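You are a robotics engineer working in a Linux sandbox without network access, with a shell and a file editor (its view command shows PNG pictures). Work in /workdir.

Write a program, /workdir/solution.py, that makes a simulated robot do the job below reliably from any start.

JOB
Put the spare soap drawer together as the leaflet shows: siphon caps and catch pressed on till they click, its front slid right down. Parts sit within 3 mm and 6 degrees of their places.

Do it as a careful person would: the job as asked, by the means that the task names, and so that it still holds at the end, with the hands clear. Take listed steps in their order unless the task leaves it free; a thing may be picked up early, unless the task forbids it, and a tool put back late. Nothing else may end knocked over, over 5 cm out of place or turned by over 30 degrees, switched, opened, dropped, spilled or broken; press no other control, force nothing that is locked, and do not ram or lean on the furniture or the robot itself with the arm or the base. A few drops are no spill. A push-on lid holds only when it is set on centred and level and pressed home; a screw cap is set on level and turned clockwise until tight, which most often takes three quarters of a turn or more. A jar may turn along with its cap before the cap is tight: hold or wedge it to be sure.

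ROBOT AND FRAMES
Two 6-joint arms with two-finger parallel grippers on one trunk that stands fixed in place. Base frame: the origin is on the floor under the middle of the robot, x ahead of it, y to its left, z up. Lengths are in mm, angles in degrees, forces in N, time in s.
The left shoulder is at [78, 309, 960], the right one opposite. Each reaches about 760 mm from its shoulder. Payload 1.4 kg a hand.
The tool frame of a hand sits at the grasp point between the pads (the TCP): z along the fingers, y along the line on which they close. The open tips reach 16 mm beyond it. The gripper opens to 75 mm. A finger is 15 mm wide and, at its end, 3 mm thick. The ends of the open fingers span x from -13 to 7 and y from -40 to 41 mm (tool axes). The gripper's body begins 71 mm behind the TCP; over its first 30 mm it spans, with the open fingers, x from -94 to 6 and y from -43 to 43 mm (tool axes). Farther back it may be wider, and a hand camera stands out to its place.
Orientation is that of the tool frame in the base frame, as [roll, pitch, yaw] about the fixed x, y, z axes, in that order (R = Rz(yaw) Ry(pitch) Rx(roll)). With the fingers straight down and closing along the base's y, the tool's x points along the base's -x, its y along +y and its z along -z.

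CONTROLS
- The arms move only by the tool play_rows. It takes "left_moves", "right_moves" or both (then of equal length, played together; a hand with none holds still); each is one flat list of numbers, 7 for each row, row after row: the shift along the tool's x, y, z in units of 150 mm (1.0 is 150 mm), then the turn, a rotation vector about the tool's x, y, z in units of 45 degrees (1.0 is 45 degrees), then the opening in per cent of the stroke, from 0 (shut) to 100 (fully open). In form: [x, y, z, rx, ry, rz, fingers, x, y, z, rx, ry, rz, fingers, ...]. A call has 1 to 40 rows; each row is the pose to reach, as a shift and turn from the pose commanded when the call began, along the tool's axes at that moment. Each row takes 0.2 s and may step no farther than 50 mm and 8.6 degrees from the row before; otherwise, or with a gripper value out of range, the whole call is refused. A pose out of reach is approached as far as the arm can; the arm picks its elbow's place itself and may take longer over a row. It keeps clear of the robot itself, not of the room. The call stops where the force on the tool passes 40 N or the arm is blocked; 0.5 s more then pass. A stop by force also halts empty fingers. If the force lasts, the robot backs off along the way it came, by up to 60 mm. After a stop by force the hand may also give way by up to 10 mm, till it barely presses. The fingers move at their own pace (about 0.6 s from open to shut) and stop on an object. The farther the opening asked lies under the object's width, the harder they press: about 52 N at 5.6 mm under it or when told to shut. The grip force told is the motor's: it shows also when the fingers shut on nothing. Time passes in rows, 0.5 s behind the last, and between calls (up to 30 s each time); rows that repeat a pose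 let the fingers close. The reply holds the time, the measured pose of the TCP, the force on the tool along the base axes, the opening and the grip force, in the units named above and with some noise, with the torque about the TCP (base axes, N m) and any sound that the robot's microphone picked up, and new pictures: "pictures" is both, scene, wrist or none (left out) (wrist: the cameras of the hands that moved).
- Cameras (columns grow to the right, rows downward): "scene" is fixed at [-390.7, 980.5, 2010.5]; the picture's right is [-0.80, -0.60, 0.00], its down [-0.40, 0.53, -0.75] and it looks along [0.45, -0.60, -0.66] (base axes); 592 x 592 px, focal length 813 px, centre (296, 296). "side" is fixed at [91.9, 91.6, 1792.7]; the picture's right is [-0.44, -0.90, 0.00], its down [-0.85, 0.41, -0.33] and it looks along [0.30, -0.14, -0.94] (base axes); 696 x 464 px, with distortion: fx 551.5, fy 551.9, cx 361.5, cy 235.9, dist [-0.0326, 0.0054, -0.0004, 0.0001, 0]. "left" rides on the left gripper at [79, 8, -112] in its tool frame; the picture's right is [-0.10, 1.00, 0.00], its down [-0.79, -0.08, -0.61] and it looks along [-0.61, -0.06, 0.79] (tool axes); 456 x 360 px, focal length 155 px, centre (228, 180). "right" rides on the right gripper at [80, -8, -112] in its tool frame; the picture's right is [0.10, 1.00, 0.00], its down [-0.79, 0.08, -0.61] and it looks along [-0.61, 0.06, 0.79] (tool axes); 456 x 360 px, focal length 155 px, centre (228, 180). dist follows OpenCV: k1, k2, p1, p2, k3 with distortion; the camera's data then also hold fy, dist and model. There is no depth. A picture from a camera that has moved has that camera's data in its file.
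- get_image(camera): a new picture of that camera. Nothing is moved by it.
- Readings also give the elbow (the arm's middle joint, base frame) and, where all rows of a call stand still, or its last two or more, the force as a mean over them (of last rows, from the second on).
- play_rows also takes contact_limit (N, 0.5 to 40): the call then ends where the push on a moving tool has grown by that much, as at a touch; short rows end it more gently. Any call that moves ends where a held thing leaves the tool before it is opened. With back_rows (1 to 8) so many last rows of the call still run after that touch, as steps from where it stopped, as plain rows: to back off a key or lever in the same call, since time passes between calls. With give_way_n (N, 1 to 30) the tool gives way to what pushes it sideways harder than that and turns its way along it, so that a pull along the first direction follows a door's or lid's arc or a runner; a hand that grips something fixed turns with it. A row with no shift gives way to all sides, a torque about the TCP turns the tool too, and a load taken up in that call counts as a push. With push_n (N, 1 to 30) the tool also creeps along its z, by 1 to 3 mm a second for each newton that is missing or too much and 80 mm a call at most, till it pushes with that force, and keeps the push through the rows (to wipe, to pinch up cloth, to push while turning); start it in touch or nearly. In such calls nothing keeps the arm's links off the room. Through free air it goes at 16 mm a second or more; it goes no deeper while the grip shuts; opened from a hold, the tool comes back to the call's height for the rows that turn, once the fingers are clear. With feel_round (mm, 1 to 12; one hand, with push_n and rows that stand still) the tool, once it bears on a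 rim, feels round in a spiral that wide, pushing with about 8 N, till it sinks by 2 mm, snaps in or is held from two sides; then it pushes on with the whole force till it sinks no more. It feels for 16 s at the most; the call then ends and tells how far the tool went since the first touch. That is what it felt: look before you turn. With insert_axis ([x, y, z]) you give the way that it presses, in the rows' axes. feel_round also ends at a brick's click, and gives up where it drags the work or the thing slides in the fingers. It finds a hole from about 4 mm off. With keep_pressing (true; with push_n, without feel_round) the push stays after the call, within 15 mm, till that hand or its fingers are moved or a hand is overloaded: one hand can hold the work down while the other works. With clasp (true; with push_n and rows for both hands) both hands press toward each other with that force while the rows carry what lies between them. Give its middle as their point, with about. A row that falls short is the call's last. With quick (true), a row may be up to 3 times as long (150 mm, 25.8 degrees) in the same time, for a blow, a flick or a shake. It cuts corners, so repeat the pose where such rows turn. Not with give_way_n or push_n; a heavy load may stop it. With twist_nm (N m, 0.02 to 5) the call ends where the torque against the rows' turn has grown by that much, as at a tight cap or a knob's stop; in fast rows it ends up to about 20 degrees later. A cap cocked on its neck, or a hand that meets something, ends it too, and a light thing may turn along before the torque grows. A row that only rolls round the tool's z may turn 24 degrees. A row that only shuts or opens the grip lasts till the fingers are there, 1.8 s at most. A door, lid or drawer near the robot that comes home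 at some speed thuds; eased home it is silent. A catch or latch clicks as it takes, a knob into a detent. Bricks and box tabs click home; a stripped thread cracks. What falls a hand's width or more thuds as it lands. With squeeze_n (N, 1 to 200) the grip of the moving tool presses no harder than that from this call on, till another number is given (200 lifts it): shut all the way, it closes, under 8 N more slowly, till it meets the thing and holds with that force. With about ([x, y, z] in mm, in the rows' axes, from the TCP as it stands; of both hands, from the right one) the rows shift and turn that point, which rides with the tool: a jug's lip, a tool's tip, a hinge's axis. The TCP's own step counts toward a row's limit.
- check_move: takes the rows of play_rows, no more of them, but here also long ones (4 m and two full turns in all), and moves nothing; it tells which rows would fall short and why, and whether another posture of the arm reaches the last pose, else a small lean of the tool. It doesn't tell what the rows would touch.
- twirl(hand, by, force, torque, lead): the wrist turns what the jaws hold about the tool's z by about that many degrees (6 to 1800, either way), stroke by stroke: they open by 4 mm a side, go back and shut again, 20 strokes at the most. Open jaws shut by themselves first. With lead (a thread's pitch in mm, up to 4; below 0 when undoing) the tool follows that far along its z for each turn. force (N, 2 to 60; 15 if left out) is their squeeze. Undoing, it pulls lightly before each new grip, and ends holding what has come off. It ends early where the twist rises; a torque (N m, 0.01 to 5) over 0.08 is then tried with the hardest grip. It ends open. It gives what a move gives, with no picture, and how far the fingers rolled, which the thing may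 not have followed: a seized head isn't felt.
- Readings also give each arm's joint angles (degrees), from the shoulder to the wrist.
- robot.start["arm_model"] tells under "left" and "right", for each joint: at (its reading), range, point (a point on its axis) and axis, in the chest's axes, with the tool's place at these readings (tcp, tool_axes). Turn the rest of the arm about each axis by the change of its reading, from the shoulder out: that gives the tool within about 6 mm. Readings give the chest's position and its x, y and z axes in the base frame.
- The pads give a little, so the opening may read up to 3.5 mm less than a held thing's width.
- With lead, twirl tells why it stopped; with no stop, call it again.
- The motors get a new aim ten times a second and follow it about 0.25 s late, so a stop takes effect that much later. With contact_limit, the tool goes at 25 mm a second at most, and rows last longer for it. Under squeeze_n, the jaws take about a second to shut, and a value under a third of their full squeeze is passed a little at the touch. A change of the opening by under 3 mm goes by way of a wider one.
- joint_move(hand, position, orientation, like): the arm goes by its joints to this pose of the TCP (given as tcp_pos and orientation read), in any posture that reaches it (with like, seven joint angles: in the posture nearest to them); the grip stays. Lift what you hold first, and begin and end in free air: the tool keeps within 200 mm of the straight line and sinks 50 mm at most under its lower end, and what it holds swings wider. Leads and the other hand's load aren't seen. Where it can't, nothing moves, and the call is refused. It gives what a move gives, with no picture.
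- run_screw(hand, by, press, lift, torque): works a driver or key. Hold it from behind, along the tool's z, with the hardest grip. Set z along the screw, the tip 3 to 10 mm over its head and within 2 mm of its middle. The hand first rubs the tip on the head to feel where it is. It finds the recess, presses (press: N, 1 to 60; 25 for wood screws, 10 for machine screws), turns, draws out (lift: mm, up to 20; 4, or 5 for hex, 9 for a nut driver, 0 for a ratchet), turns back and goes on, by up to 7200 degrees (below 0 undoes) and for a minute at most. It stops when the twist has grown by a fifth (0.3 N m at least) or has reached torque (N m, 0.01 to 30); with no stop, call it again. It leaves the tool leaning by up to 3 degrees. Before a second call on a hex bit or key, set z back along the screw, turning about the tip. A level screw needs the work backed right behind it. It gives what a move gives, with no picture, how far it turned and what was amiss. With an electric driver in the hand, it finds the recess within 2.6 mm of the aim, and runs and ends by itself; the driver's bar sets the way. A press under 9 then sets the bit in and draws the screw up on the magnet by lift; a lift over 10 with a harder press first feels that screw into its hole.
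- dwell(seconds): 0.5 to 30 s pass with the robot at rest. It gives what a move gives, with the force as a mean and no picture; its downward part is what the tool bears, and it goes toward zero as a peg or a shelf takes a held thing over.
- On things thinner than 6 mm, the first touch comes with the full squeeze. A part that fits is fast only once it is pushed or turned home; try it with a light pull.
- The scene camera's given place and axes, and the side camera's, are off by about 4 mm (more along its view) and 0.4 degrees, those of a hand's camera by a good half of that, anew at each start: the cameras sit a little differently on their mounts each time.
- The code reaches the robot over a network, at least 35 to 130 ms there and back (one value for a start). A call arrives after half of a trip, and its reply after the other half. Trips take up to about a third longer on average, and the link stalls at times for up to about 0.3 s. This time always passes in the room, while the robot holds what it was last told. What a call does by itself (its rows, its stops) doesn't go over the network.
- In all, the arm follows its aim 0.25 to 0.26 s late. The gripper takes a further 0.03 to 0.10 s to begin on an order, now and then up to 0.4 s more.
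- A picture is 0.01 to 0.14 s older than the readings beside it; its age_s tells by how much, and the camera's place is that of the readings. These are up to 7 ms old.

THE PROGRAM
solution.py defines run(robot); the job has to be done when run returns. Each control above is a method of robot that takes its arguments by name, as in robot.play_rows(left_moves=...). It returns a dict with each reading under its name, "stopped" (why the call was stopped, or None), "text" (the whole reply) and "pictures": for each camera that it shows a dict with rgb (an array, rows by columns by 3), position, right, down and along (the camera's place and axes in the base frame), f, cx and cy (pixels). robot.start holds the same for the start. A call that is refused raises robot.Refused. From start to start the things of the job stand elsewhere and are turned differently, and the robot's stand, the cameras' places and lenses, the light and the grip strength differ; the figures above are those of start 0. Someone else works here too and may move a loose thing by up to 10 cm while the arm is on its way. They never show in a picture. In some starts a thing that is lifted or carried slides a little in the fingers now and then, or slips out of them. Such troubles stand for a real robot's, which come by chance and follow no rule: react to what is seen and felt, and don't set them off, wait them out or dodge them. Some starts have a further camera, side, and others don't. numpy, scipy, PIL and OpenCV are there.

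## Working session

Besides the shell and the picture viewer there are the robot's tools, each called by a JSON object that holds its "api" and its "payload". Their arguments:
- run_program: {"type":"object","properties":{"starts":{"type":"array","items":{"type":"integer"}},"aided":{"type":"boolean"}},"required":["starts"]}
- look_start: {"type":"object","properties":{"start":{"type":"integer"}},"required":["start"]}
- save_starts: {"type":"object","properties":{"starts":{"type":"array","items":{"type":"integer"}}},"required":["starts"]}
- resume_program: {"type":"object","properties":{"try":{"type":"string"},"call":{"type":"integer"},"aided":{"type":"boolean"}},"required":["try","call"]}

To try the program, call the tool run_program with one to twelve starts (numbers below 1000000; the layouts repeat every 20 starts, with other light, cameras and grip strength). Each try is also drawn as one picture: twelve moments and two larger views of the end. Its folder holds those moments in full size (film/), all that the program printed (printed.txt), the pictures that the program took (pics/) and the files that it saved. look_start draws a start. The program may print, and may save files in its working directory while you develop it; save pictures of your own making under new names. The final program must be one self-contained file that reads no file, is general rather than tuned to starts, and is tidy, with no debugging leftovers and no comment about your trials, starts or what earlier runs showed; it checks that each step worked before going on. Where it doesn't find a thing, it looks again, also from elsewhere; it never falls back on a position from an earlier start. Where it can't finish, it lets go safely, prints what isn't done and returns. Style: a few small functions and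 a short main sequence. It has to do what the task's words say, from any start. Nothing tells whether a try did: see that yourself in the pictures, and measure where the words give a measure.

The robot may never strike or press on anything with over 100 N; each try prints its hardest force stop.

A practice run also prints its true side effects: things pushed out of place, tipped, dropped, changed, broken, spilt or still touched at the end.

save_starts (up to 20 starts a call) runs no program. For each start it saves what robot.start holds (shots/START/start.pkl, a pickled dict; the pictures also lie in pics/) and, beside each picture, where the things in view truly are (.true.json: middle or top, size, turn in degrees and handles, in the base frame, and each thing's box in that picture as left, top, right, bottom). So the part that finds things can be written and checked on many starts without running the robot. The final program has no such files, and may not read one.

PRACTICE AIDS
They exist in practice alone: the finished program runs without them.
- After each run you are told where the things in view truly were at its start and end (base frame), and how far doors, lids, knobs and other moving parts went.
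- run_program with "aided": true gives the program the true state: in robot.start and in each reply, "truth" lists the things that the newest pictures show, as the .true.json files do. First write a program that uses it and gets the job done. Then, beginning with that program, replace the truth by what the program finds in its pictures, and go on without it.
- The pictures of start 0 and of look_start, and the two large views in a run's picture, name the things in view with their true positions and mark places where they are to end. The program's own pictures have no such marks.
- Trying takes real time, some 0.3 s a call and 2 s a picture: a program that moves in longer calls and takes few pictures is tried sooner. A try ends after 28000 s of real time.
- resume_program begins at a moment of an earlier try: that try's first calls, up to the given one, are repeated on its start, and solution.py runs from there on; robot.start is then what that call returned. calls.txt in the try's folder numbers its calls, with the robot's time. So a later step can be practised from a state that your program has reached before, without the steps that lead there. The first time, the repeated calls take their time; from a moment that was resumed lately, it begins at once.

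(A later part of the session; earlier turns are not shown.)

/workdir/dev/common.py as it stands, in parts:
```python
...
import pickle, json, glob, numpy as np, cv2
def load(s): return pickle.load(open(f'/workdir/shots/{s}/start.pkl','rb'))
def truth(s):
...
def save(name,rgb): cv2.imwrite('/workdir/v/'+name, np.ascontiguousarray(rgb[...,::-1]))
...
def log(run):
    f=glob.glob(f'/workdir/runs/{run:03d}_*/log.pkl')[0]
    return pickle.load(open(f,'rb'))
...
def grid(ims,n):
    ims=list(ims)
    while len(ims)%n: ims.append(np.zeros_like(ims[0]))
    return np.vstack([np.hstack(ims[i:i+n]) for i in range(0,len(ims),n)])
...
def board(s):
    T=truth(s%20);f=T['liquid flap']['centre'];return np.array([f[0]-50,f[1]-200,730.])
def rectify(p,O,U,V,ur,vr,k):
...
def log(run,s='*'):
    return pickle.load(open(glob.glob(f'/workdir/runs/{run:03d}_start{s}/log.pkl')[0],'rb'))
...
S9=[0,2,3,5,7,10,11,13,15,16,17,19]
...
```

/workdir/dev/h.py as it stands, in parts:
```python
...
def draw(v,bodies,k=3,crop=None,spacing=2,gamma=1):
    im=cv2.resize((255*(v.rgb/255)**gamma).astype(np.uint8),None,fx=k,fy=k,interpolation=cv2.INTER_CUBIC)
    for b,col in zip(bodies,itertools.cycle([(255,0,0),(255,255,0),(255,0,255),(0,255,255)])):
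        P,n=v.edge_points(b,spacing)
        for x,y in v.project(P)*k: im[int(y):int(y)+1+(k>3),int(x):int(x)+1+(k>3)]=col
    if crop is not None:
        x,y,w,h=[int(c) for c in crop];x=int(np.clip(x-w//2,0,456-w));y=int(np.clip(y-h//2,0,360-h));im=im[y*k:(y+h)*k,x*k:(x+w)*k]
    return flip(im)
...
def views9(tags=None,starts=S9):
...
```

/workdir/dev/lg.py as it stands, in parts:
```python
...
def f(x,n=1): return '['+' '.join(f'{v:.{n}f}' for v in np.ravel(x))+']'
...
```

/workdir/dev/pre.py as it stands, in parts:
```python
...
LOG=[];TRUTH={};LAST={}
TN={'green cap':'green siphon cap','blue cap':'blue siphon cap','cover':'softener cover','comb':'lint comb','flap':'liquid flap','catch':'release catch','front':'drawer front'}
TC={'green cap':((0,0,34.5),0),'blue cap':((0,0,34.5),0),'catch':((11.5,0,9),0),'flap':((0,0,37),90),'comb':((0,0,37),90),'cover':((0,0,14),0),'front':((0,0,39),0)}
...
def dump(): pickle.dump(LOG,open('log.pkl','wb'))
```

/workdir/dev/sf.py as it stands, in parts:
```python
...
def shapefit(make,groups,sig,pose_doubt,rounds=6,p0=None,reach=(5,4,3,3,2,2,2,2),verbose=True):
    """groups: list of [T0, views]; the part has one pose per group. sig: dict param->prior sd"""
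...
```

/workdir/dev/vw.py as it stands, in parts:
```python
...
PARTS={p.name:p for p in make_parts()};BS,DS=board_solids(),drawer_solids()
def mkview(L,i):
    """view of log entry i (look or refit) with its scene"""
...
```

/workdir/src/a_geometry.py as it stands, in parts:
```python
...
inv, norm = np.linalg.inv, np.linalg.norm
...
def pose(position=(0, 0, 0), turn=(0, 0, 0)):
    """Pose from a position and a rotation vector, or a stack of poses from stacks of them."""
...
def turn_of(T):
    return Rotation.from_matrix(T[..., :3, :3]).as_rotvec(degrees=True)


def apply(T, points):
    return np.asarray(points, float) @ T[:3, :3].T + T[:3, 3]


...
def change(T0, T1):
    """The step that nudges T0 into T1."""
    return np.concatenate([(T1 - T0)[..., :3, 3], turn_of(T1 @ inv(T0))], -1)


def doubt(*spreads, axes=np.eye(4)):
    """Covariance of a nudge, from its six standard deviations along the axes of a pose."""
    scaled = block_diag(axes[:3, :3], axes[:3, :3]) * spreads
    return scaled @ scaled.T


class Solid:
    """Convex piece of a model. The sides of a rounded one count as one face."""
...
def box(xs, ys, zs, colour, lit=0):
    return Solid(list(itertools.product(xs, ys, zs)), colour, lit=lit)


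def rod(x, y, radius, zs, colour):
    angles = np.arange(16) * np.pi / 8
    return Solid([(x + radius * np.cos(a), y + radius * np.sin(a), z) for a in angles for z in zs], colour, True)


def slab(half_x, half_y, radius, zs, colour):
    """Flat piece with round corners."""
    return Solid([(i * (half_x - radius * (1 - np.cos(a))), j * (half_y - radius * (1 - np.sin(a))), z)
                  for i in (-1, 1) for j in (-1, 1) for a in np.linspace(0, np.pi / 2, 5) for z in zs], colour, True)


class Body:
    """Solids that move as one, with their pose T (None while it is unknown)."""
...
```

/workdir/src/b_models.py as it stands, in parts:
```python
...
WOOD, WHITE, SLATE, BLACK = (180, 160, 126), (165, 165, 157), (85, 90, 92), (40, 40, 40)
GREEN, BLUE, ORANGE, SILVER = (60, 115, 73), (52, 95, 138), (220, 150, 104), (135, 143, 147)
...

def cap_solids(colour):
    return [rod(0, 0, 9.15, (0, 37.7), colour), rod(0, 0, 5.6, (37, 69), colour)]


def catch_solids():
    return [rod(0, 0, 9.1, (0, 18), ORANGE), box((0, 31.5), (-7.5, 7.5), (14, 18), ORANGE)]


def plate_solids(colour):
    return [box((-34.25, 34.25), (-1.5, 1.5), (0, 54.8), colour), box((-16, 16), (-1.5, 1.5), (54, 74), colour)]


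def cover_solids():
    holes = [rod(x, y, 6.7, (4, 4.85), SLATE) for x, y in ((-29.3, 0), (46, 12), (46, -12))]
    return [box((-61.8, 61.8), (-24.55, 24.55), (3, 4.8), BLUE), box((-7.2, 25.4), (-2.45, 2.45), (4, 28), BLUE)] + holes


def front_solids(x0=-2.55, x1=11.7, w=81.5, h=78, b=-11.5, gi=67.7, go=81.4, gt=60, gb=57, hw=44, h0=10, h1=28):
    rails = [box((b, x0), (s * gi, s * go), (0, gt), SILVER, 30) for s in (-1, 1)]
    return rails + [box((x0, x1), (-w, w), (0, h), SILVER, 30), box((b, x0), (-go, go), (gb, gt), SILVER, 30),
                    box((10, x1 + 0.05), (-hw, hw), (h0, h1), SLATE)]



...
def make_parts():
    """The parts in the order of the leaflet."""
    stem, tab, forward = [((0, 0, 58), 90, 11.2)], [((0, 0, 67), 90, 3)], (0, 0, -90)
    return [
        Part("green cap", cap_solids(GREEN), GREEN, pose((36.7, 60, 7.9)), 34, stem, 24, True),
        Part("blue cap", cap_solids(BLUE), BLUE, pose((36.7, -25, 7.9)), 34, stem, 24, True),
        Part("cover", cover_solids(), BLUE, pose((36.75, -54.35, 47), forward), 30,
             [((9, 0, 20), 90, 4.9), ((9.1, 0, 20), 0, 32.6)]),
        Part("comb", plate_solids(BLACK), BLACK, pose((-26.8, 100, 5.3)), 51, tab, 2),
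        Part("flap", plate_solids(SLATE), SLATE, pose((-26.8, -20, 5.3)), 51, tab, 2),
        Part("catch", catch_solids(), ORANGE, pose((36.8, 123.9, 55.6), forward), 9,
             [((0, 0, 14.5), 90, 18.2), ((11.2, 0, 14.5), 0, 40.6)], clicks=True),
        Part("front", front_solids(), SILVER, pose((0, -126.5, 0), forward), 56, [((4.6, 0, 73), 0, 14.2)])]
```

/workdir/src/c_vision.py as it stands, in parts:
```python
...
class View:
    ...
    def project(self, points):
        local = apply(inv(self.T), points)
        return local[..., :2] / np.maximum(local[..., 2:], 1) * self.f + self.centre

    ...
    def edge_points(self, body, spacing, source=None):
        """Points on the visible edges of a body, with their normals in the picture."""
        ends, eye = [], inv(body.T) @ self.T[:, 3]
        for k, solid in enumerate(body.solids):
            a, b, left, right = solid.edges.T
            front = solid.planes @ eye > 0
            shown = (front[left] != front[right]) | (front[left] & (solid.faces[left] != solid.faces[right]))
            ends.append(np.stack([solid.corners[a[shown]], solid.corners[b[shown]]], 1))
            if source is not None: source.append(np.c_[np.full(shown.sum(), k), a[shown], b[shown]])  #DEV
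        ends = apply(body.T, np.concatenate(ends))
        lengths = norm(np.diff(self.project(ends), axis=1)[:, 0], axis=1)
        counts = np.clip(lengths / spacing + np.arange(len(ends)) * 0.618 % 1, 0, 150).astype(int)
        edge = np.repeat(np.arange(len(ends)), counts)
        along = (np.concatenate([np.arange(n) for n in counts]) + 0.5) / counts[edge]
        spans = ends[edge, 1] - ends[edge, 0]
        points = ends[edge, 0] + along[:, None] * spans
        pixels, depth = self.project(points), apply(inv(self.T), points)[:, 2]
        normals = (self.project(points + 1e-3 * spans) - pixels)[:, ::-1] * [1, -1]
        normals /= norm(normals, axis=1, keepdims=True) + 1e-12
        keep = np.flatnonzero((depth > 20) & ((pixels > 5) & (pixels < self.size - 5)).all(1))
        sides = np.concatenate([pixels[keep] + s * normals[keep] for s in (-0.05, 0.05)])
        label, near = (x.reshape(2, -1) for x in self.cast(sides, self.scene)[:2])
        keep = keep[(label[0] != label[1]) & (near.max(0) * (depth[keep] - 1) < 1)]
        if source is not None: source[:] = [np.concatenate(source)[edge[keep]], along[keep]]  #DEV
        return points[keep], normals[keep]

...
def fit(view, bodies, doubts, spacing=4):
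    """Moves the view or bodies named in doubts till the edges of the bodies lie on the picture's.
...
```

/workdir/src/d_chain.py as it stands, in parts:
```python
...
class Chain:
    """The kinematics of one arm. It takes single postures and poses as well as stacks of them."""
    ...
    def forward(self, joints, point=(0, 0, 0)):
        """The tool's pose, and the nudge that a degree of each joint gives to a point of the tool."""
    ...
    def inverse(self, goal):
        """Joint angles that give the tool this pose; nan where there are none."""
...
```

View /workdir/v/a.png

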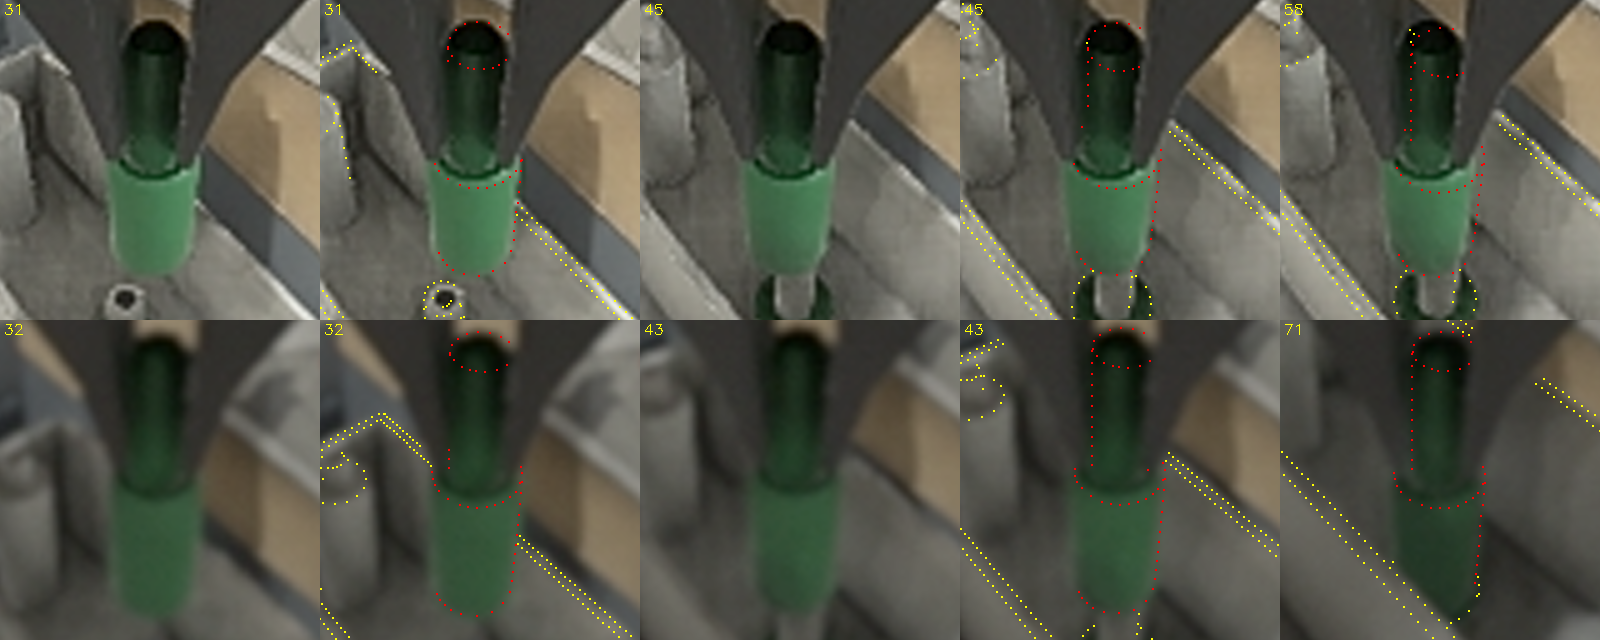

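```bash
cd /workdir/dev; sed -i 's/(near.max(0) \* (depth\[keep\] - 1) < 1)/(near.min(0) * (depth[keep] - 1) < 1)/' ../src/c_vision.py; cat > t22.py <<'E'
from vw import *
import common
from lg import f
# per look: joint offsets that explain the measured pose alone
D=[]
for s in (1,4,5):
    L=log(10,s);st=L[0]['start'];K={h:Chain(st['arm_model'][h],st['chest position']) for h in('left','right')};hist={h:[] for h in K}
    for i,e in enumerate(L):
        if e['kind']=='play': hist[e['side']].append(e['joints'])
        if e['kind']=='look' and e['shares'].min()>.6:
            T=e['cam']@inv(e['mount']);q=K[e['side']].inverse(T)
            D.append(dict(s=s,i=i,side=e['side'],off=q-e['joints'],q=e['joints'],lag=e['lag'],hist=np.array(hist[e['side']]),F=e['force'],T=T,read=K[e['side']].forward(e['joints'])[0],held=e['held'],J=K[e['side']].forward(e['joints'])[1]))
pickle.dump(D,open('D.pkl','wb'))
for a,b in list(zip(D,D[1:])):
    if a['s']==b['s']==1 and a['side']==b['side'] and abs(a['q']-b['q']).max()<15:
        d=b['off']-a['off'];print(b['i'],'doff',f(d,2),'tcp',f((b['J']@d)[:3]),'dq',f(b['q']-a['q']),'dlag',f(b['lag']-a['lag']),'F',round(b['F'][2]))
E
python t22.py
```

```text
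42 doff [0.23 0.02 0.09 -0.15 -0.04 -0.01] tcp [-1.1 1.6 -0.6] dq [-0.2 3.3 0.5 -1.9 -0.1 -0.7] dlag [-0.1 -0.4 0.2 -0.3 0.4 0.2] F 1
70 doff [-0.02 -0.08 0.15 -0.14 0.31 0.08] tcp [0.6 -0.8 0.1] dq [-0.1 3.0 3.9 -7.3 -0.1 0.0] dlag [0.0 0.9 1.3 -0.8 -0.7 0.1] F 7
101 doff [-0.12 -0.40 0.83 -0.43 -0.04 0.07] tcp [-0.9 -1.7 -0.5] dq [-0.2 -2.5 -3.8 7.0 -0.5 -0.1] dlag [0.1 -2.4 -2.0 1.4 0.5 0.1] F -1
118 doff [-0.05 0.18 -0.36 0.35 0.14 -0.03] tcp [0.3 -0.8 0.3] dq [-0.3 4.2 3.8 -7.6 0.7 0.1] dlag [0.0 0.9 -0.2 -0.1 -0.3 -0.6] F 0
145 doff [-0.07 0.17 -0.02 -0.04 0.07 -0.07] tcp [0.2 -0.7 -1.1] dq [0.3 3.5 0.5 -2.0 -0.0 -0.5] dlag [-0.1 0.2 -0.2 0.2 0.0 0.4] F 2
165 doff [0.19 -0.08 0.15 -0.14 0.11 0.05] tcp [-0.6 0.9 -0.1] dq [-0.2 3.2 3.6 -7.0 -0.4 -0.1] dlag [-0.0 0.7 0.8 -1.8 -0.1 -0.2] F 7
188 doff [-0.03 0.01 0.08 -0.07 -0.02 0.05] tcp [-0.1 -0.1 -0.4] dq [-0.0 -2.8 -3.6 7.2 0.0 0.1] dlag [-0.0 -2.5 -1.0 1.9 0.1 0.2] F -2
229 doff [0.03 -0.19 0.62 -0.18 0.10 -0.12] tcp [-0.8 1.1 -1.4] dq [0.2 0.6 4.9 -5.5 -0.8 -0.5] dlag [-0.1 -2.7 2.3 -1.8 -0.1 0.5] F 0
260 doff [-0.13 -0.14 -0.15 0.40 -0.15 -0.17] tcp [0.4 0.9 1.8] dq [-0.0 0.6 7.1 -8.2 -0.0 0.1] dlag [-0.0 2.5 -0.3 -2.2 -0.5 -0.3] F 6
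277 doff [0.02 0.52 -0.69 0.17 -0.10 0.01] tcp [0.3 -1.1 -1.4] dq [-0.1 -0.3 -7.9 9.0 -0.1 -0.0] dlag [-0.0 -1.8 -0.9 3.2 0.8 0.3] F -1
320 doff [-0.07 -0.15 0.16 0.06 0.06 -0.10] tcp [-0.2 1.2 0.3] dq [0.4 1.5 4.1 -5.4 -0.1 0.6] dlag [-0.1 -0.0 -0.1 0.0 -0.6 -0.4] F 1
352 doff [0.08 -0.39 0.26 0.09 -0.01 -0.09] tcp [-1.1 0.3 1.7] dq [-0.1 4.5 6.2 -11.2 -0.3 0.0] dlag [-0.0 1.3 -0.6 0.1 0.2 -0.3] F 5
362 doff [-0.05 0.46 -0.26 -0.05 -0.03 0.10] tcp [0.8 -0.4 -2.1] dq [0.0 -2.9 -4.4 8.3 0.0 -0.1] dlag [0.0 -2.7 -0.5 0.9 0.0 0.5] F -2
377 doff [-0.07 -0.46 0.27 0.05 0.08 -0.06] tcp [-0.3 1.0 2.0] dq [-0.3 3.8 4.2 -8.0 0.8 -0.7] dlag [0.0 1.0 -0.3 0.3 -0.5 0.3] F 0
400 doff [0.07 -0.02 0.33 -0.18 0.18 0.15] tcp [-0.4 0.4 -1.4] dq [0.4 -0.5 5.8 -6.0 0.9 0.3] dlag [-0.0 -1.3 0.6 -0.5 -0.5 -0.2] F 1
423 doff [0.11 -0.82 0.96 -0.49 -0.09 -0.20] tcp [-1.4 -0.0 2.6] dq [-0.2 0.6 0.7 -1.4 -0.7 -0.1] dlag [-0.2 3.1 1.3 -0.9 1.0 0.1] F 5
429 doff [0.12 1.15 -1.90 0.92 0.14 0.18] tcp [0.6 -2.0 -1.1] dq [-0.1 -0.1 -11.2 10.9 -0.2 -0.1] dlag [0.1 -1.6 -1.9 1.5 -1.0 -0.1] F -2
447 doff [0.29 0.11 0.31 -0.47 0.17 0.11] tcp [-0.8 0.9 -1.3] dq [-0.2 7.6 1.3 -7.4 0.7 0.1] dlag [-0.2 0.2 -0.8 -0.0 -0.6 -0.2] F 1
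476 doff [0.03 0.22 -0.31 0.17 -0.13 -0.09] tcp [-0.1 0.7 -0.5] dq [0.2 1.9 4.1 -6.1 -1.5 -0.5] dlag [-0.1 -0.3 -0.4 0.3 0.6 0.2] F 1
490 doff [-0.03 0.14 -0.29 0.20 -0.15 -0.06] tcp [0.2 0.4 0.1] dq [0.0 0.9 1.0 -2.2 0.1 0.0] dlag [-0.1 0.7 1.4 -1.4 0.2 0.2] F 5
522 doff [0.01 -0.73 1.44 -0.73 0.14 -0.15] tcp [-1.5 -1.8 -0.4] dq [-0.4 -1.6 -5.0 7.1 -0.7 0.1] dlag [0.1 -2.5 -1.1 1.2 -0.6 0.1] F -2
562 doff [0.15 -0.13 0.10 -0.06 0.06 0.04] tcp [-0.3 0.7 0.3] dq [0.8 2.3 3.4 -5.3 0.7 0.4] dlag [-0.3 -0.3 -0.0 -0.1 -0.4 -0.3] F -1
572 doff [0.14 0.05 -0.23 0.25 -0.04 0.03] tcp [-0.1 1.0 0.7] dq [-0.2 0.3 0.6 -1.2 -0.5 -0.4] dlag [0.1 0.9 0.5 -0.8 0.4 0.5] F 6
578 doff [-0.13 0.22 -0.06 -0.09 -0.00 -0.02] tcp [0.7 -0.6 -1.0] dq [0.1 -2.1 -6.0 9.4 0.1 0.2] dlag [0.1 -1.7 -1.4 1.6 -0.2 0.1] F -2
```

```bash
cd /workdir/dev; cat > t23.py <<'E'
from h import *
from lg import f
D=pickle.load(open('D.pkl','rb'))
def play_op(h,b):
    x=h[0]
    for v in h: x=np.clip(x,v-b,v+b)
    return x-h[-1]
P=[(a,b) for a,b in zip(D,D[1:]) if a['s']==b['s'] and a['side']==b['side'] and abs(a['q']-b['q']).max()<15]
print(len(P))
for j in (0,4,5):
    y=np.array([b['off'][j]-a['off'][j] for a,b in P]);lag=np.array([b['lag'][j]-a['lag'][j] for a,b in P])
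    print('j',j+1,'sd',y.std().round(3),'corr lag',np.corrcoef(y,lag)[0,1].round(2),end=' ')
    for bl in (.03,.06,.1,.15,.2,.3):
        x=np.array([play_op(b['hist'][:,j],bl)-play_op(a['hist'][:,j],bl) for a,b in P]);print(f'b{bl}: {(y-x).std():.3f}/{np.corrcoef(x,y)[0,1]:.2f}',end=' ')
    print()
# radial / vertical / pitch at the TCP
Y=[];X=[]
for a,b in P:
    d=b['J']@(b['off']-a['off']);r=b['T'][:2,3]-[60,300 if b['side']=='left' else -300];r/=norm(r)
    Y.append([d[:2]@r,np.cross(r,d[:2]),d[2],np.cross(r,d[3:5])]);X.append(np.r_[b['F'][2]-a['F'][2],(b['lag']-a['lag'])[1:4],(b['q']-a['q'])[1:4]])
Y=np.array(Y);X=np.array(X);print('rad tan z pitch sd',Y.std(0),'median abs',np.median(abs(Y),0))
c=np.linalg.lstsq(X,Y,rcond=None)[0];print(c.T,(Y-X@c).std(0))
E
python t23.py 2>&1 | grep -v -i deprec
```

```text
  Y.append([d[:2]@r,np.cross(r,d[:2]),d[2],np.cross(r,d[3:5])]);X.append(np.r_[b['F'][2]-a['F'][2],(b['lag']-a['lag'])[1:4],(b['q']-a['q'])[1:4]])
76
j 1 sd 0.116 corr lag -0.25 b0.03: 0.102/0.52 b0.06: 0.091/0.63 b0.1: 0.088/0.66 b0.15: 0.093/0.63 b0.2: 0.100/0.60 b0.3: 0.110/0.59 
j 5 sd 0.106 corr lag -0.42 b0.03: 0.096/0.44 b0.06: 0.091/0.52 b0.1: 0.105/0.51 b0.15: 0.137/0.43 b0.2: 0.167/0.38 b0.3: 0.211/0.31 
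j 6 sd 0.116 corr lag -0.12 b0.03: 0.104/0.48 b0.06: 0.100/0.52 b0.1: 0.112/0.49 b0.15: 0.140/0.45 b0.2: 0.165/0.43 b0.3: 0.196/0.40 
rad tan z pitch sd [0.71 0.87 1.13 0.11] median abs [0.45 0.57 0.89 0.08]
[[ 0.02  0.18  0.23  0.31 -0.06 -0.11 -0.03]
 [ 0.08 -0.17 -0.2  -0.18  0.32  0.42  0.37]
 [-0.    0.6  -0.04  0.08 -0.08 -0.04 -0.08]
 [-0.01 -0.03 -0.   -0.03  0.    0.01  0.01]] [0.56 0.68 0.5  0.09]
```

```bash
cd /workdir/dev; python lg.py 10 5,16,4 1 | grep -o -E "^== .*|^#[0-9]+ t[0-9]+ [a-z]+|r[0-9]+:" | tr '\n' ' ' | sed 's/== /\n/g;s/: / /g'; python vw.py 10 5 64 5 4:7r,17r,17,64r,168r 1:448r,448,477r,477,491r 1:523r,378r,378,401r,424
```

```text
start 5 #3 t5 green r7 r20 r30 r41 r70 r124 #126 t164 blue r131 r142 r158 r176 r204 r251 #253 t328 cover r260 r270 r285 #300 t412 cover r306 r315 r330 r341 r369 r387 #389 t523 comb r394 r404 r415 r432 r463 r474 #476 t626 flap r480 r489 r505 r520 r546 r557 #559 t722 catch r566 r575 r591 #605 t806 catch r613 r622 r633 r647 r665 r693 #695 t922 front r701 r709 r718 r729 r760 r772 
start 16 #5 t10 green r9 r19 r31 r43 r72 r113 #115 t152 blue r120 r129 r145 r161 r188 r214 #216 t276 cover r223 r245 
start 4 #3 t5 green r7 r17 r31 r45 r58 r64 #66 t80 blue r70 r81 r96 r112 r139 r168 #170 t210 cover r177 r184 r198 r211 r245 r256 #258 t320 comb r263 r272 r286 r297 r328 r338 #340 t417 flap r344 r352 r369 r386 r416 r427 #429 t523 catch r436 r443 r458 r475 r489 r520 #522 t642 front r527 r535 r544 r555 r563 r569 
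```

View /workdir/v/a.png

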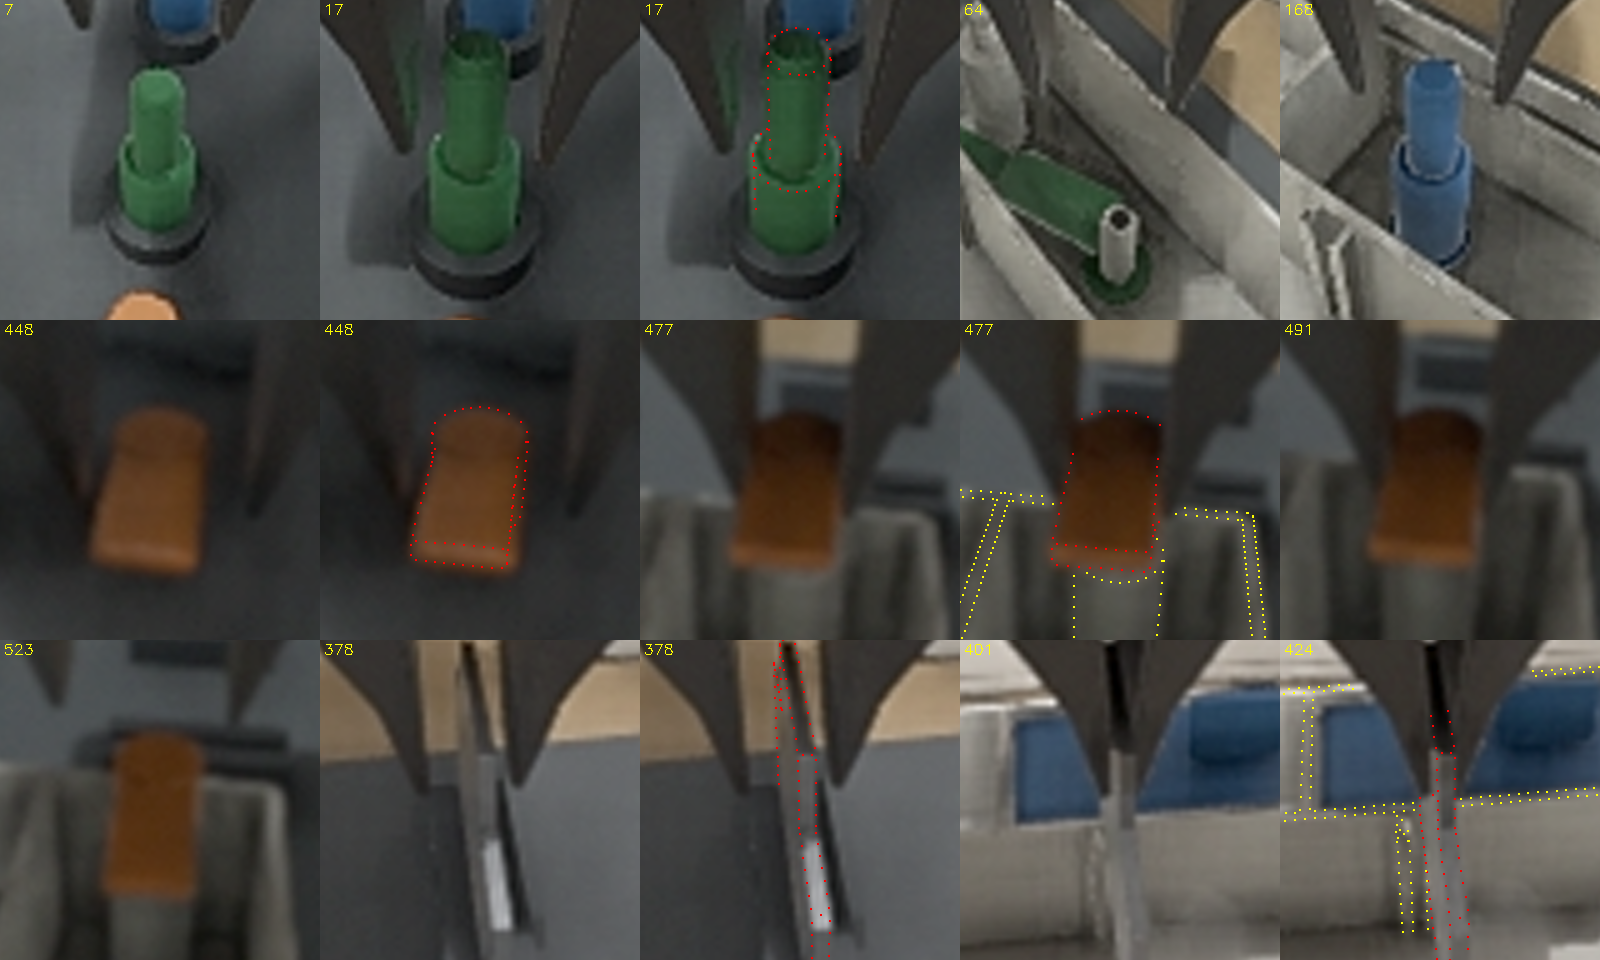

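```bash
cd /workdir/dev; cat > t24.py <<'E'
from sf import *
from vw import mkview,PARTS
from lg import f
def lathe(profile,colour):
    a=np.arange(16)*np.pi/8
    return Solid([(r*np.cos(t),r*np.sin(t),z) for t in a for r,z in profile],colour,True)
def cap(r=9.15,h=37.7,rs=5.6,top=69,c=1.,cb=.5,g=7.):
    return [lathe([(r-cb,0),(r,cb),(r,h)],GREEN),lathe([(g,h-1),(g,h+.05)],BLACK),lathe([(rs,h-1),(rs,top-c),(rs-c,top)],GREEN)]
def capb(r=9.15,h=37.7,rs=5.6,top=69,c=1.,cb=.5,g=7.):
    return [lathe([(r-cb,0),(r,cb),(r,h)],BLUE),lathe([(g,h-1),(g,h+.05)],BLACK),lathe([(rs,h-1),(rs,top-c),(rs-c,top)],BLUE)]
def catch(r=9.1,h=18.,l=31.5,w=7.5,z0=14.,z1=17.9): return [lathe([(r,0),(r,h)],ORANGE),box((0,l),(-w,w),(z0,z1),ORANGE)]
def plate(l=34.25,t=1.5,h=54.8,tl=16.,th=74.,tt=1.5): return [box((-l,l),(-t,t),(0,h),SLATE),box((-tl,tl),(-tt,tt),(50,th),SLATE)]
def collect(runs):
    V=[]
    for run,s in runs:
        L=log(run,s);done=set()
        for i,e in enumerate(L):
            if e['kind']=='refit':
                v=mkview(L,i);v.riders=v.scene[-2:]+[v.named[v.a['held']]]*bool(v.a['held'])
                q,_=fit(v,v.scene[:2],{v:doubt(1,1,1,.3,.3,.3),v.scene[1]:doubt(.5,.5,.01,.01,.01,.15)},3)
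                b=v.named[e['part']];v.scene.remove(b);v.part=e['part'];v.pT=b.T;v.held=bool(v.a['held']);v.id=(run,s,i);v.q=q
                v.tool=v.T@inv(v.a['mount']);v.truth={t['name']:t for t in e['truth'] or []}
                nxt=[x['kind'] for x in L[i+1:i+2]];prev=[x['kind'] for x in L[i-2:i]]
                v.phase='stop' if 'stop' in prev else 'seated' if nxt==['seated'] else 'held' if v.held else 'free'
                V.append(v)
    return V
if __name__=='__main__':
    V=collect([(10,1),(10,4),(10,5),(10,16)]);pickle.dump(V,open('V10.pkl','wb'));print(len(V))
E
python t24.py; cat > t25.py <<'E'
from t24 import *
import common
V=pickle.load(open('V10.pkl','rb'));HOME={'green cap':(5,-200,0),'blue cap':(70,-200,0),'flap':(50,200,0),'comb':(50,275,0)}
for name,mk in (('green cap',cap),('blue cap',capb)):
    G=[]
    for v in V:
        if v.part!=name: continue
        home=v.scene[0].T@pose(HOME[name]);seat=v.scene[1].T@pose((36.7,60 if name[0]=='g' else -25,7))
        for T in (home,seat):
            if v.phase in('free','seated') and norm(change(T,v.pT)[:3])<7: G.append([T,[v]])
    print(name,len(G))
    p,Ts=shapefit(mk,G,dict(r=.5,h=1,rs=.5,top=1,c=.5,cb=.3,g=.5),lambda T:doubt(.3,.3,.2,.2,.2,.01))
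    print(np.array([change(g[0],T)[:3] for g,T in zip(G,Ts)]).T)
G=[[v.pT,[v]] for v in V if v.part=='catch' and v.phase=='free']
for g in G: g[0]=pose((*g[0][:2,3],730 if g[0][2,3]>725 else 720),(0,0,turn_of(g[0])[2]))
for v in views9(['catch']):
    if 'release catch' in v.parts: G.append([v.parts['release catch'].T,[v]])
p,Ts=shapefit(catch,G,dict(r=.5,h=.3,l=1,w=1,z0=1,z1=.5),lambda T:doubt(1,1,.1,.1,.1,2))
G=[[v.scene[0].T@pose(HOME[v.part]),[v]] for v in V if v.part in('flap','comb') and v.phase=='free']
G+=[[v.parts[n].T,[v]] for v in views9(['L1','cover'],S9[:8]) for n in ('liquid flap',) if n in v.parts]
p,Ts=shapefit(plate,G,dict(l=.3,t=.2,h=1,tl=1,th=.3,tt=.3),lambda T:doubt(.2,.3,.1,1,.1,.3))
E
python t25.py
```

```text
Traceback (most recent call last):
  File "/workdir/dev/t24.py", line 28, in <module>
    V=collect([(10,1),(10,4),(10,5),(10,16)]);pickle.dump(V,open('V10.pkl','wb'));print(len(V))
  File "/workdir/dev/t24.py", line 19, in collect
    v=mkview(L,i);v.riders=v.scene[-2:]+[v.named[v.a['held']]]*bool(v.a['held'])
                                         ~~~~~~~^^^^^^^^^^^^^
KeyError: None
Traceback (most recent call last):
  File "/workdir/dev/t25.py", line 3, in <module>
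    V=pickle.load(open('V10.pkl','rb'));HOME={'green cap':(5,-200,0),'blue cap':(70,-200,0),'flap':(50,200,0),'comb':(50,275,0)}
                  ~~~~^^^^^^^^^^^^^^^^
FileNotFoundError: [Errno 2] No such file or directory: 'V10.pkl'
```

```bash
cd /workdir/dev; sed -i "s/\[v.named\[v.a\['held'\]\]\]/[v.named.get(v.a['held'])]/" t24.py; sed -i "s/^def load(s)/import sys\ndef load(s)/" common.py; python t24.py; python t25.py
```

```text
146
green cap 11
r=9.58(0.08), h=37.54(0.26), rs=5.77(0.07), top=70.09(0.18), c=1.66(0.14), cb=0.50(0.30), g=7.55(0.16) match 0.77
[[ 0.04  0.12 -0.1   0.13  0.08  0.1   0.14 -0.02 -0.15 -0.04 -0.08]
 [-0.12 -0.3  -0.01 -0.03 -0.01 -0.12 -0.31 -0.01 -0.03 -0.12  0.01]
 [ 0.01  0.05 -0.03  0.04  0.04  0.03  0.01 -0.03 -0.04 -0.03 -0.01]]
blue cap 10
r=9.87(0.08), h=37.39(0.32), rs=5.87(0.08), top=69.93(0.22), c=1.81(0.13), cb=0.50(0.30), g=7.68(0.15) match 0.87
[[-0.02 -0.07  0.01 -0.01  0.17 -0.01 -0.04 -0.    0.02  0.04]
 [ 0.05  0.15  0.   -0.1   0.03 -0.01  0.03 -0.07 -0.07 -0.05]
 [ 0.   -0.04  0.01 -0.    0.07  0.   -0.01 -0.01 -0.01  0.  ]]
r=9.08(0.08), h=17.87(0.21), l=31.53(0.15), w=7.92(0.05), z0=13.82(0.32), z1=17.92(0.24) match 0.86
l=34.44(0.11), t=1.49(0.04), h=53.59(0.21), tl=15.87(0.11), th=74.47(0.16), tt=1.42(0.04) match 0.78
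```

```bash
cd /workdir/dev; cat > t26.py <<'E'
from t24 import *
V=pickle.load(open('V10.pkl','rb'))
def front(x0=-2.55,x1=11.7,w=81.5,h=78.,c=2.,b=-11.5,gi=67.7,go=80.,gt=60.,gb=57.,hw=44.,h0=10.,h1=28.,bb=-11.5):
    pts=[]
    for a in np.radians([0,45,90]):
        d=c*(1-np.cos(a));z=c*(1-np.sin(a))
        pts+=[(x,y,zz) for x in (x0+d,x1-d) for y in(-w+d,w-d) for zz in (z,h-z)]
    panel=Solid(pts,SILVER,lit=30);panel.faces[:]=np.where(abs(panel.planes[:,1])>.9,1,2)
    rails=[box((b,x0+1),(s*gi,s*go),(0,gt),SILVER,30) for s in(-1,1)]
    return [panel]+rails+[box((bb,x0+1),(-go,go),(gb,gt),SILVER,30),box((10,x1+.05),(-hw,hw),(h0,h1),SLATE)]
if __name__=='__main__':
    G={}
    for v in views9(['R0','R1','front','catch']):
        if 'drawer front' in v.parts and v.s not in(11,): G.setdefault(v.s,[v.parts['drawer front'].T,[]])[1].append(v)
    G=list(G.values())
    p,Ts=shapefit(front,G,dict(x0=1,x1=1,w=1,h=.5,c=1,b=1,gi=3,go=2,gt=3,gb=3,hw=4,h0=4,h1=4),lambda T:doubt(.4,.4,.1,.1,.1,.4),8)
    ims=[]
    for g,T in zip(G,Ts):
        v=g[1][0];b=Body(front(**p),T);v.scene.append(b);c=v.project(apply(b.T,[0,0,39]));ims+=[draw(v,[],3,(c[0],c[1],130,150),gamma=.75),draw(v,[b],3,(c[0],c[1],130,150),gamma=.75)]
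    save('a.png',grid([ims[i] for i in (8,9,10,11,14,15,16,17)],4))
E
python t26.py
```

```text
x0=-3.67(0.06), x1=12.09(0.04), w=81.42(0.06), h=79.12(0.12), c=2.95(0.16), b=-11.39(0.07), gi=67.84(0.09), go=80.58(0.06), gt=60.44(0.09), gb=55.58(0.12), hw=44.92(0.17), h0=15.54(0.30), h1=36.86(0.16) match 0.74
```

View /workdir/v/a.png

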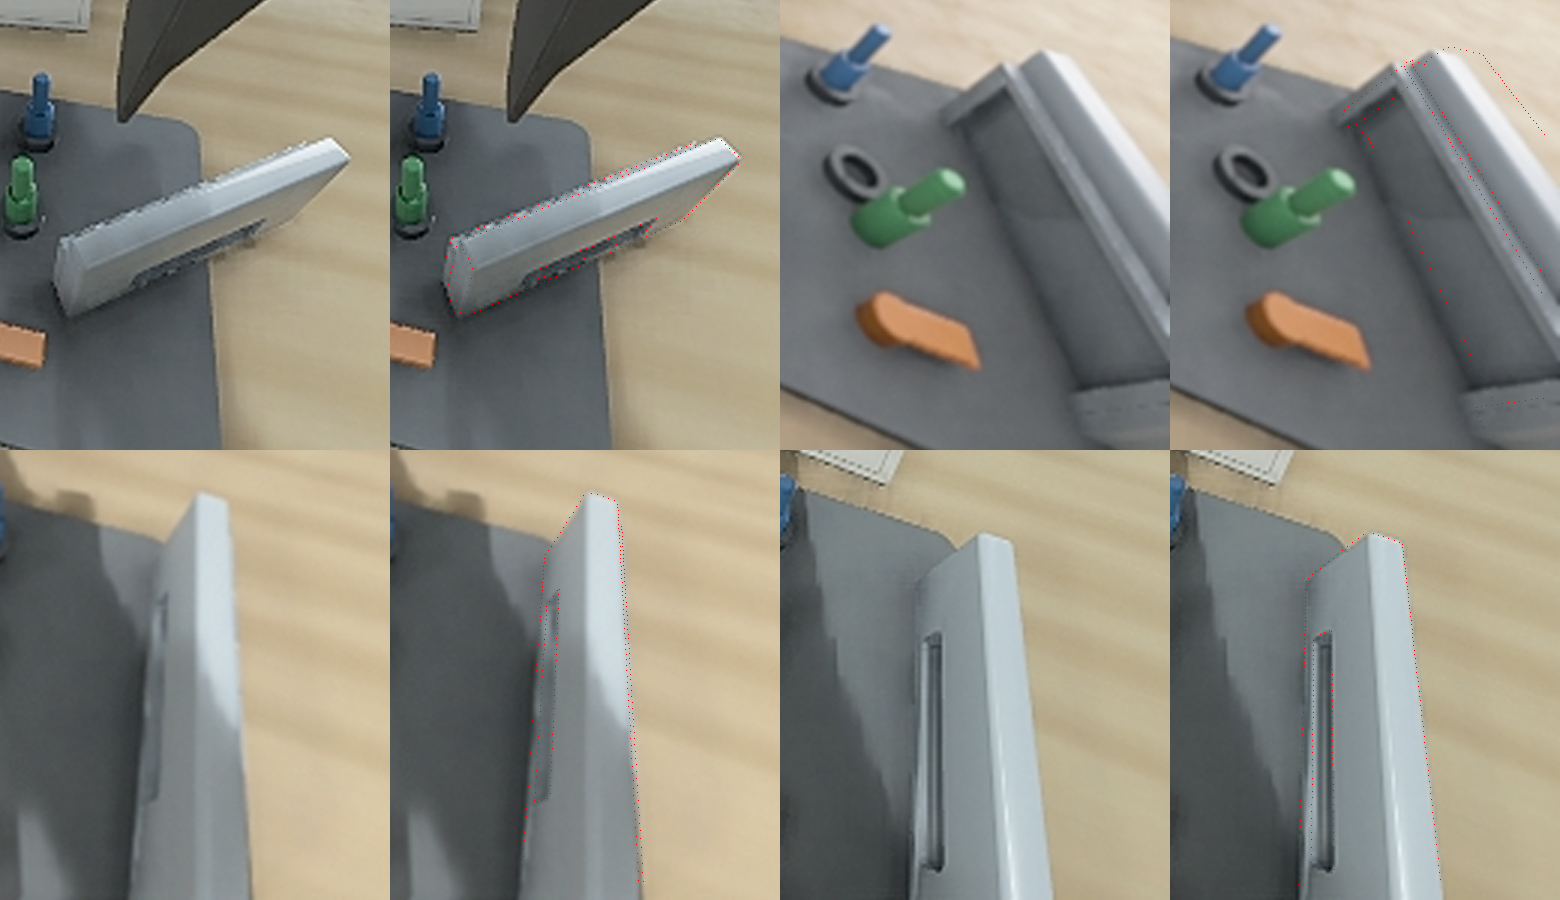

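```bash
cd /workdir/src; python - <<'E'
s=open('a_geometry.py').read()
a,b=s.index('def rod('),s.index('def slab(')
s=s[:a]+'''def rod(x, y, radius, zs, colour, bevel=0):
    rings = (radius, zs[0]), (radius, zs[1] - bevel), (radius - bevel, zs[1])
    return Solid([(x + r * np.cos(a), y + r * np.sin(a), z) for a in np.arange(16) * np.pi / 8 for r, z in rings],
                 colour, True)


'''+s[b:]
open('a_geometry.py','w').write(s)
s=open('b_models.py').read()
a,b=s.index('def cap_solids'),s.index('def cover_solids')
s=s[:a]+'''def cap_solids(colour):
    return [rod(0, 0, 9.6, (0, 37.5), colour), rod(0, 0, 7.5, (36, 37.55), BLACK), rod(0, 0, 5.75, (36, 69.7), colour, 1.7)]


def catch_solids():
    return [rod(0, 0, 9.1, (0, 18), ORANGE), box((0, 31.5), (-7.9, 7.9), (13.9, 17.9), ORANGE)]


def plate_solids(colour):
    return [box((-34.4, 34.4), (-1.5, 1.5), (0, 53.7), colour), box((-15.9, 15.9), (-1.5, 1.5), (50, 74.3), colour)]


'''+s[b:]
a,b=s.index('def front_solids'),s.index('Grasp = ')
s=s[:a]+'''def front_solids():
    panel = Solid([(x, y, z) for a, b in ((0, 3), (0.9, 0.9), (3, 0)) for x in (a - 3.7, 12 - a)
                   for y in (a - 81.4, 81.4 - a) for z in (b, 78.8 - b)], SILVER, lit=30)
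    panel.faces[:] = abs(panel.planes[:, 1]) > 0.9
    panel.faces += 7
    rails = [box((-11.4, -3), (s * 67.8, s * 80.6), (0, 60.4), SILVER, 30) for s in (-1, 1)]
    return [panel, *rails, box((-11.4, -3), (-80.6, 80.6), (55.6, 60.4), SILVER, 30),
            box((10, 12.05), (-45, 45), (15.5, 36.9), SLATE)]


'''+s[b:]
s=s.replace("60, 7.9)), 34","60, 7)), 35").replace("-25, 7.9)), 34","-25, 7)), 35").replace("-54.35, 47)","-54.35, 46)").replace("100, 5.3))","100, 4.2))").replace("-20, 5.3))","-20, 4.2))")
s=s.replace("pose((0, -126.5, 0), forward), 56, [((4.6, 0, 73), 0, 14.2)]","pose((0, -128.3, 0.3), forward), 56, [((4.15, 0, 73), 0, 15.8)]").replace("90, 11.2)","90, 11.5)")
open('b_models.py','w').write(s)
E
cd ../dev; cat > t27.py <<'E'
from t24 import *
from vw import PARTS
V=pickle.load(open('V10.pkl','rb'));last=None
for v in V:
    if not v.held: continue
    P=PARTS[v.part];b=Body(P.solids,v.tool@v.a['grip']);v.scene.append(b)
    for k in range(2): q,left=fit(v,[b],{b:doubt(2,.3,2,.5,3,.5,axes=v.tool)},1.5)
    g=inv(v.tool)@b.T
    if last!=(v.id[1],v.part): print();print(v.id[1],v.part[:5],end=' ')
    last=(v.id[1],v.part)
    print(f"{q[0]:.2f}{f(g[:3,3])}",end=' ')
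    if v.phase=='stop':
        d=inv(v.scene[1].T)@b.T;print('SEAT',f(d[:3,3]-P.seat[:3,3]),'tilt',f(np.degrees(d[:2,2])),'sd',f(np.sqrt(np.diag(left))[:3]),end='')
E
python t27.py
```

```text
1 green 0.65[8.5 -0.0 59.3] 0.66[8.9 0.1 59.6] 0.62[9.4 -0.8 59.9] SEAT [0.8 -0.2 0.4] tilt [-0.2 0.7] sd [0.9 0.9 1.5]
1 blue  0.69[-2.2 0.2 56.0] 0.73[-1.2 0.0 56.0] 0.69[-0.8 -0.0 55.7] SEAT [-1.2 -0.5 1.7] tilt [0.8 0.5] sd [0.9 0.6 1.6]
1 cover 0.78[12.0 -0.1 22.4] 0.72[12.9 0.0 22.1] 0.80[12.4 0.6 20.4] SEAT [1.0 0.1 0.8] tilt [-0.1 0.2] sd [0.1 0.5 0.3]
1 comb 0.84[0.2 0.0 69.4] 0.85[0.4 0.0 69.2] 0.71[0.1 0.0 69.9] SEAT [0.2 -0.5 -0.0] tilt [-0.4 0.2] sd [1.6 0.3 1.3]
1 flap 0.82[11.2 -0.0 69.9] 0.77[11.1 -0.2 69.9] 0.79[11.4 0.1 69.5] SEAT [-0.5 -2.8 49.5] tilt [0.1 0.4] sd [1.6 0.2 1.5]
1 catch 0.72[3.1 -0.2 21.0] 0.78[2.8 0.1 21.1] 0.78[3.4 0.0 21.7] SEAT [-0.1 1.5 -2.1] tilt [0.0 1.2] sd [0.2 1.3 0.9]
1 front 0.59[3.9 4.4 79.3] 0.58[3.8 4.5 78.6] 0.57[3.8 4.3 78.5] SEAT [0.8 2.1 56.8] tilt [-0.6 -0.1] sd [0.2 0.3 0.7]
4 green 0.70[1.1 -0.0 59.6] 0.61[0.1 -0.8 60.0] 0.59[-0.2 -1.2 60.4] SEAT [-0.8 2.3 32.6] tilt [-0.5 0.3] sd [0.5 0.6 1.5]
4 blue  0.82[2.0 0.0 58.4] 0.85[2.1 -0.3 58.5] 0.67[-0.5 -0.7 60.7] SEAT [3.7 0.9 -1.5] tilt [-1.7 -0.3] sd [1.0 0.6 1.6]
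4 cover 0.81[15.0 -0.2 23.0] 0.73[15.0 -0.2 22.9] 0.87[14.8 0.1 21.4] SEAT [-0.3 0.2 0.5] tilt [0.2 -2.5] sd [0.1 0.3 0.3]
4 comb 0.83[0.1 -0.1 69.2] 0.86[-0.2 -0.2 69.8] 0.85[0.6 -0.0 69.2] SEAT [1.0 -0.4 0.7] tilt [-0.4 0.1] sd [1.5 0.2 1.1]
4 flap 0.77[-0.1 -0.1 68.0] 0.82[-0.2 -0.1 67.9] 0.80[-0.4 -0.1 67.7] SEAT [0.9 -0.7 0.5] tilt [-0.7 0.1] sd [1.5 0.2 1.2]
4 catch 0.69[-0.1 0.3 22.0] 0.73[0.2 0.2 21.1] 0.81[0.7 0.4 21.1] SEAT [-0.5 -0.4 -0.9] tilt [-0.1 1.4] sd [0.2 1.0 0.9]
4 front 0.67[4.6 4.4 78.6] 0.67[4.5 4.3 78.6] 0.68[4.5 4.1 78.2] SEAT [0.1 2.0 58.0] tilt [-1.2 0.3] sd [0.2 0.3 0.6]
5 green 0.81[23.2 0.1 56.7] 0.77[23.4 0.2 55.7] 0.73[22.8 0.2 58.1] SEAT [3.1 3.1 -0.9] tilt [-0.3 0.2] sd [1.0 1.0 0.8]
5 blue  0.71[8.8 0.2 56.1] 0.72[8.6 -0.1 56.0] 0.77[10.0 0.1 56.3] SEAT [-0.3 -0.5 1.3] tilt [-0.9 -0.4] sd [0.9 0.6 1.4]
5 cover 0.88[-10.2 -0.2 25.1] 0.84[14.9 -0.3 22.8] 0.82[14.7 -0.3 22.8] 0.80[13.4 -0.4 23.5] SEAT [0.1 -1.9 -1.2] tilt [-0.1 0.1] sd [0.1 0.6 0.4]
5 comb 0.85[1.5 -0.3 70.6] 0.91[2.3 -0.1 70.1] 0.81[1.7 -0.0 70.6] SEAT [0.4 0.0 -0.4] tilt [-0.4 0.1] sd [1.5 0.3 1.3]
5 flap 0.85[8.0 -0.1 63.4] 0.92[8.9 -0.2 64.0] 0.85[8.9 -0.1 63.6] SEAT [0.2 -0.3 0.8] tilt [-0.2 0.0] sd [1.6 0.2 1.0]
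5 catch 0.69[-3.0 -0.0 16.9] 0.66[-2.5 -0.1 18.0] 0.67[-3.0 -0.1 18.7] 0.72[-2.9 -0.0 18.7] SEAT [0.2 -0.8 -0.1] tilt [-0.2 -0.4] sd [0.2 1.1 1.0]
5 front 0.71[5.2 4.1 80.3] 0.68[5.1 4.0 79.5] 0.69[5.2 4.0 80.0] SEAT [-0.4 0.9 2.0] tilt [-0.8 -0.4] sd [0.2 0.1 1.0]
16 green 0.72[9.4 0.0 59.0] 0.70[10.0 0.4 58.1] 0.62[7.6 0.2 61.2] SEAT [2.7 2.6 -1.0] tilt [-1.1 -0.7] sd [0.9 0.9 1.5]
16 blue  0.77[0.0 0.0 57.4] 0.67[-0.5 -0.1 57.8] 0.65[-1.1 -0.0 59.3] SEAT [1.0 0.3 0.5] tilt [0.9 1.2] sd [0.6 0.6 1.5]
```

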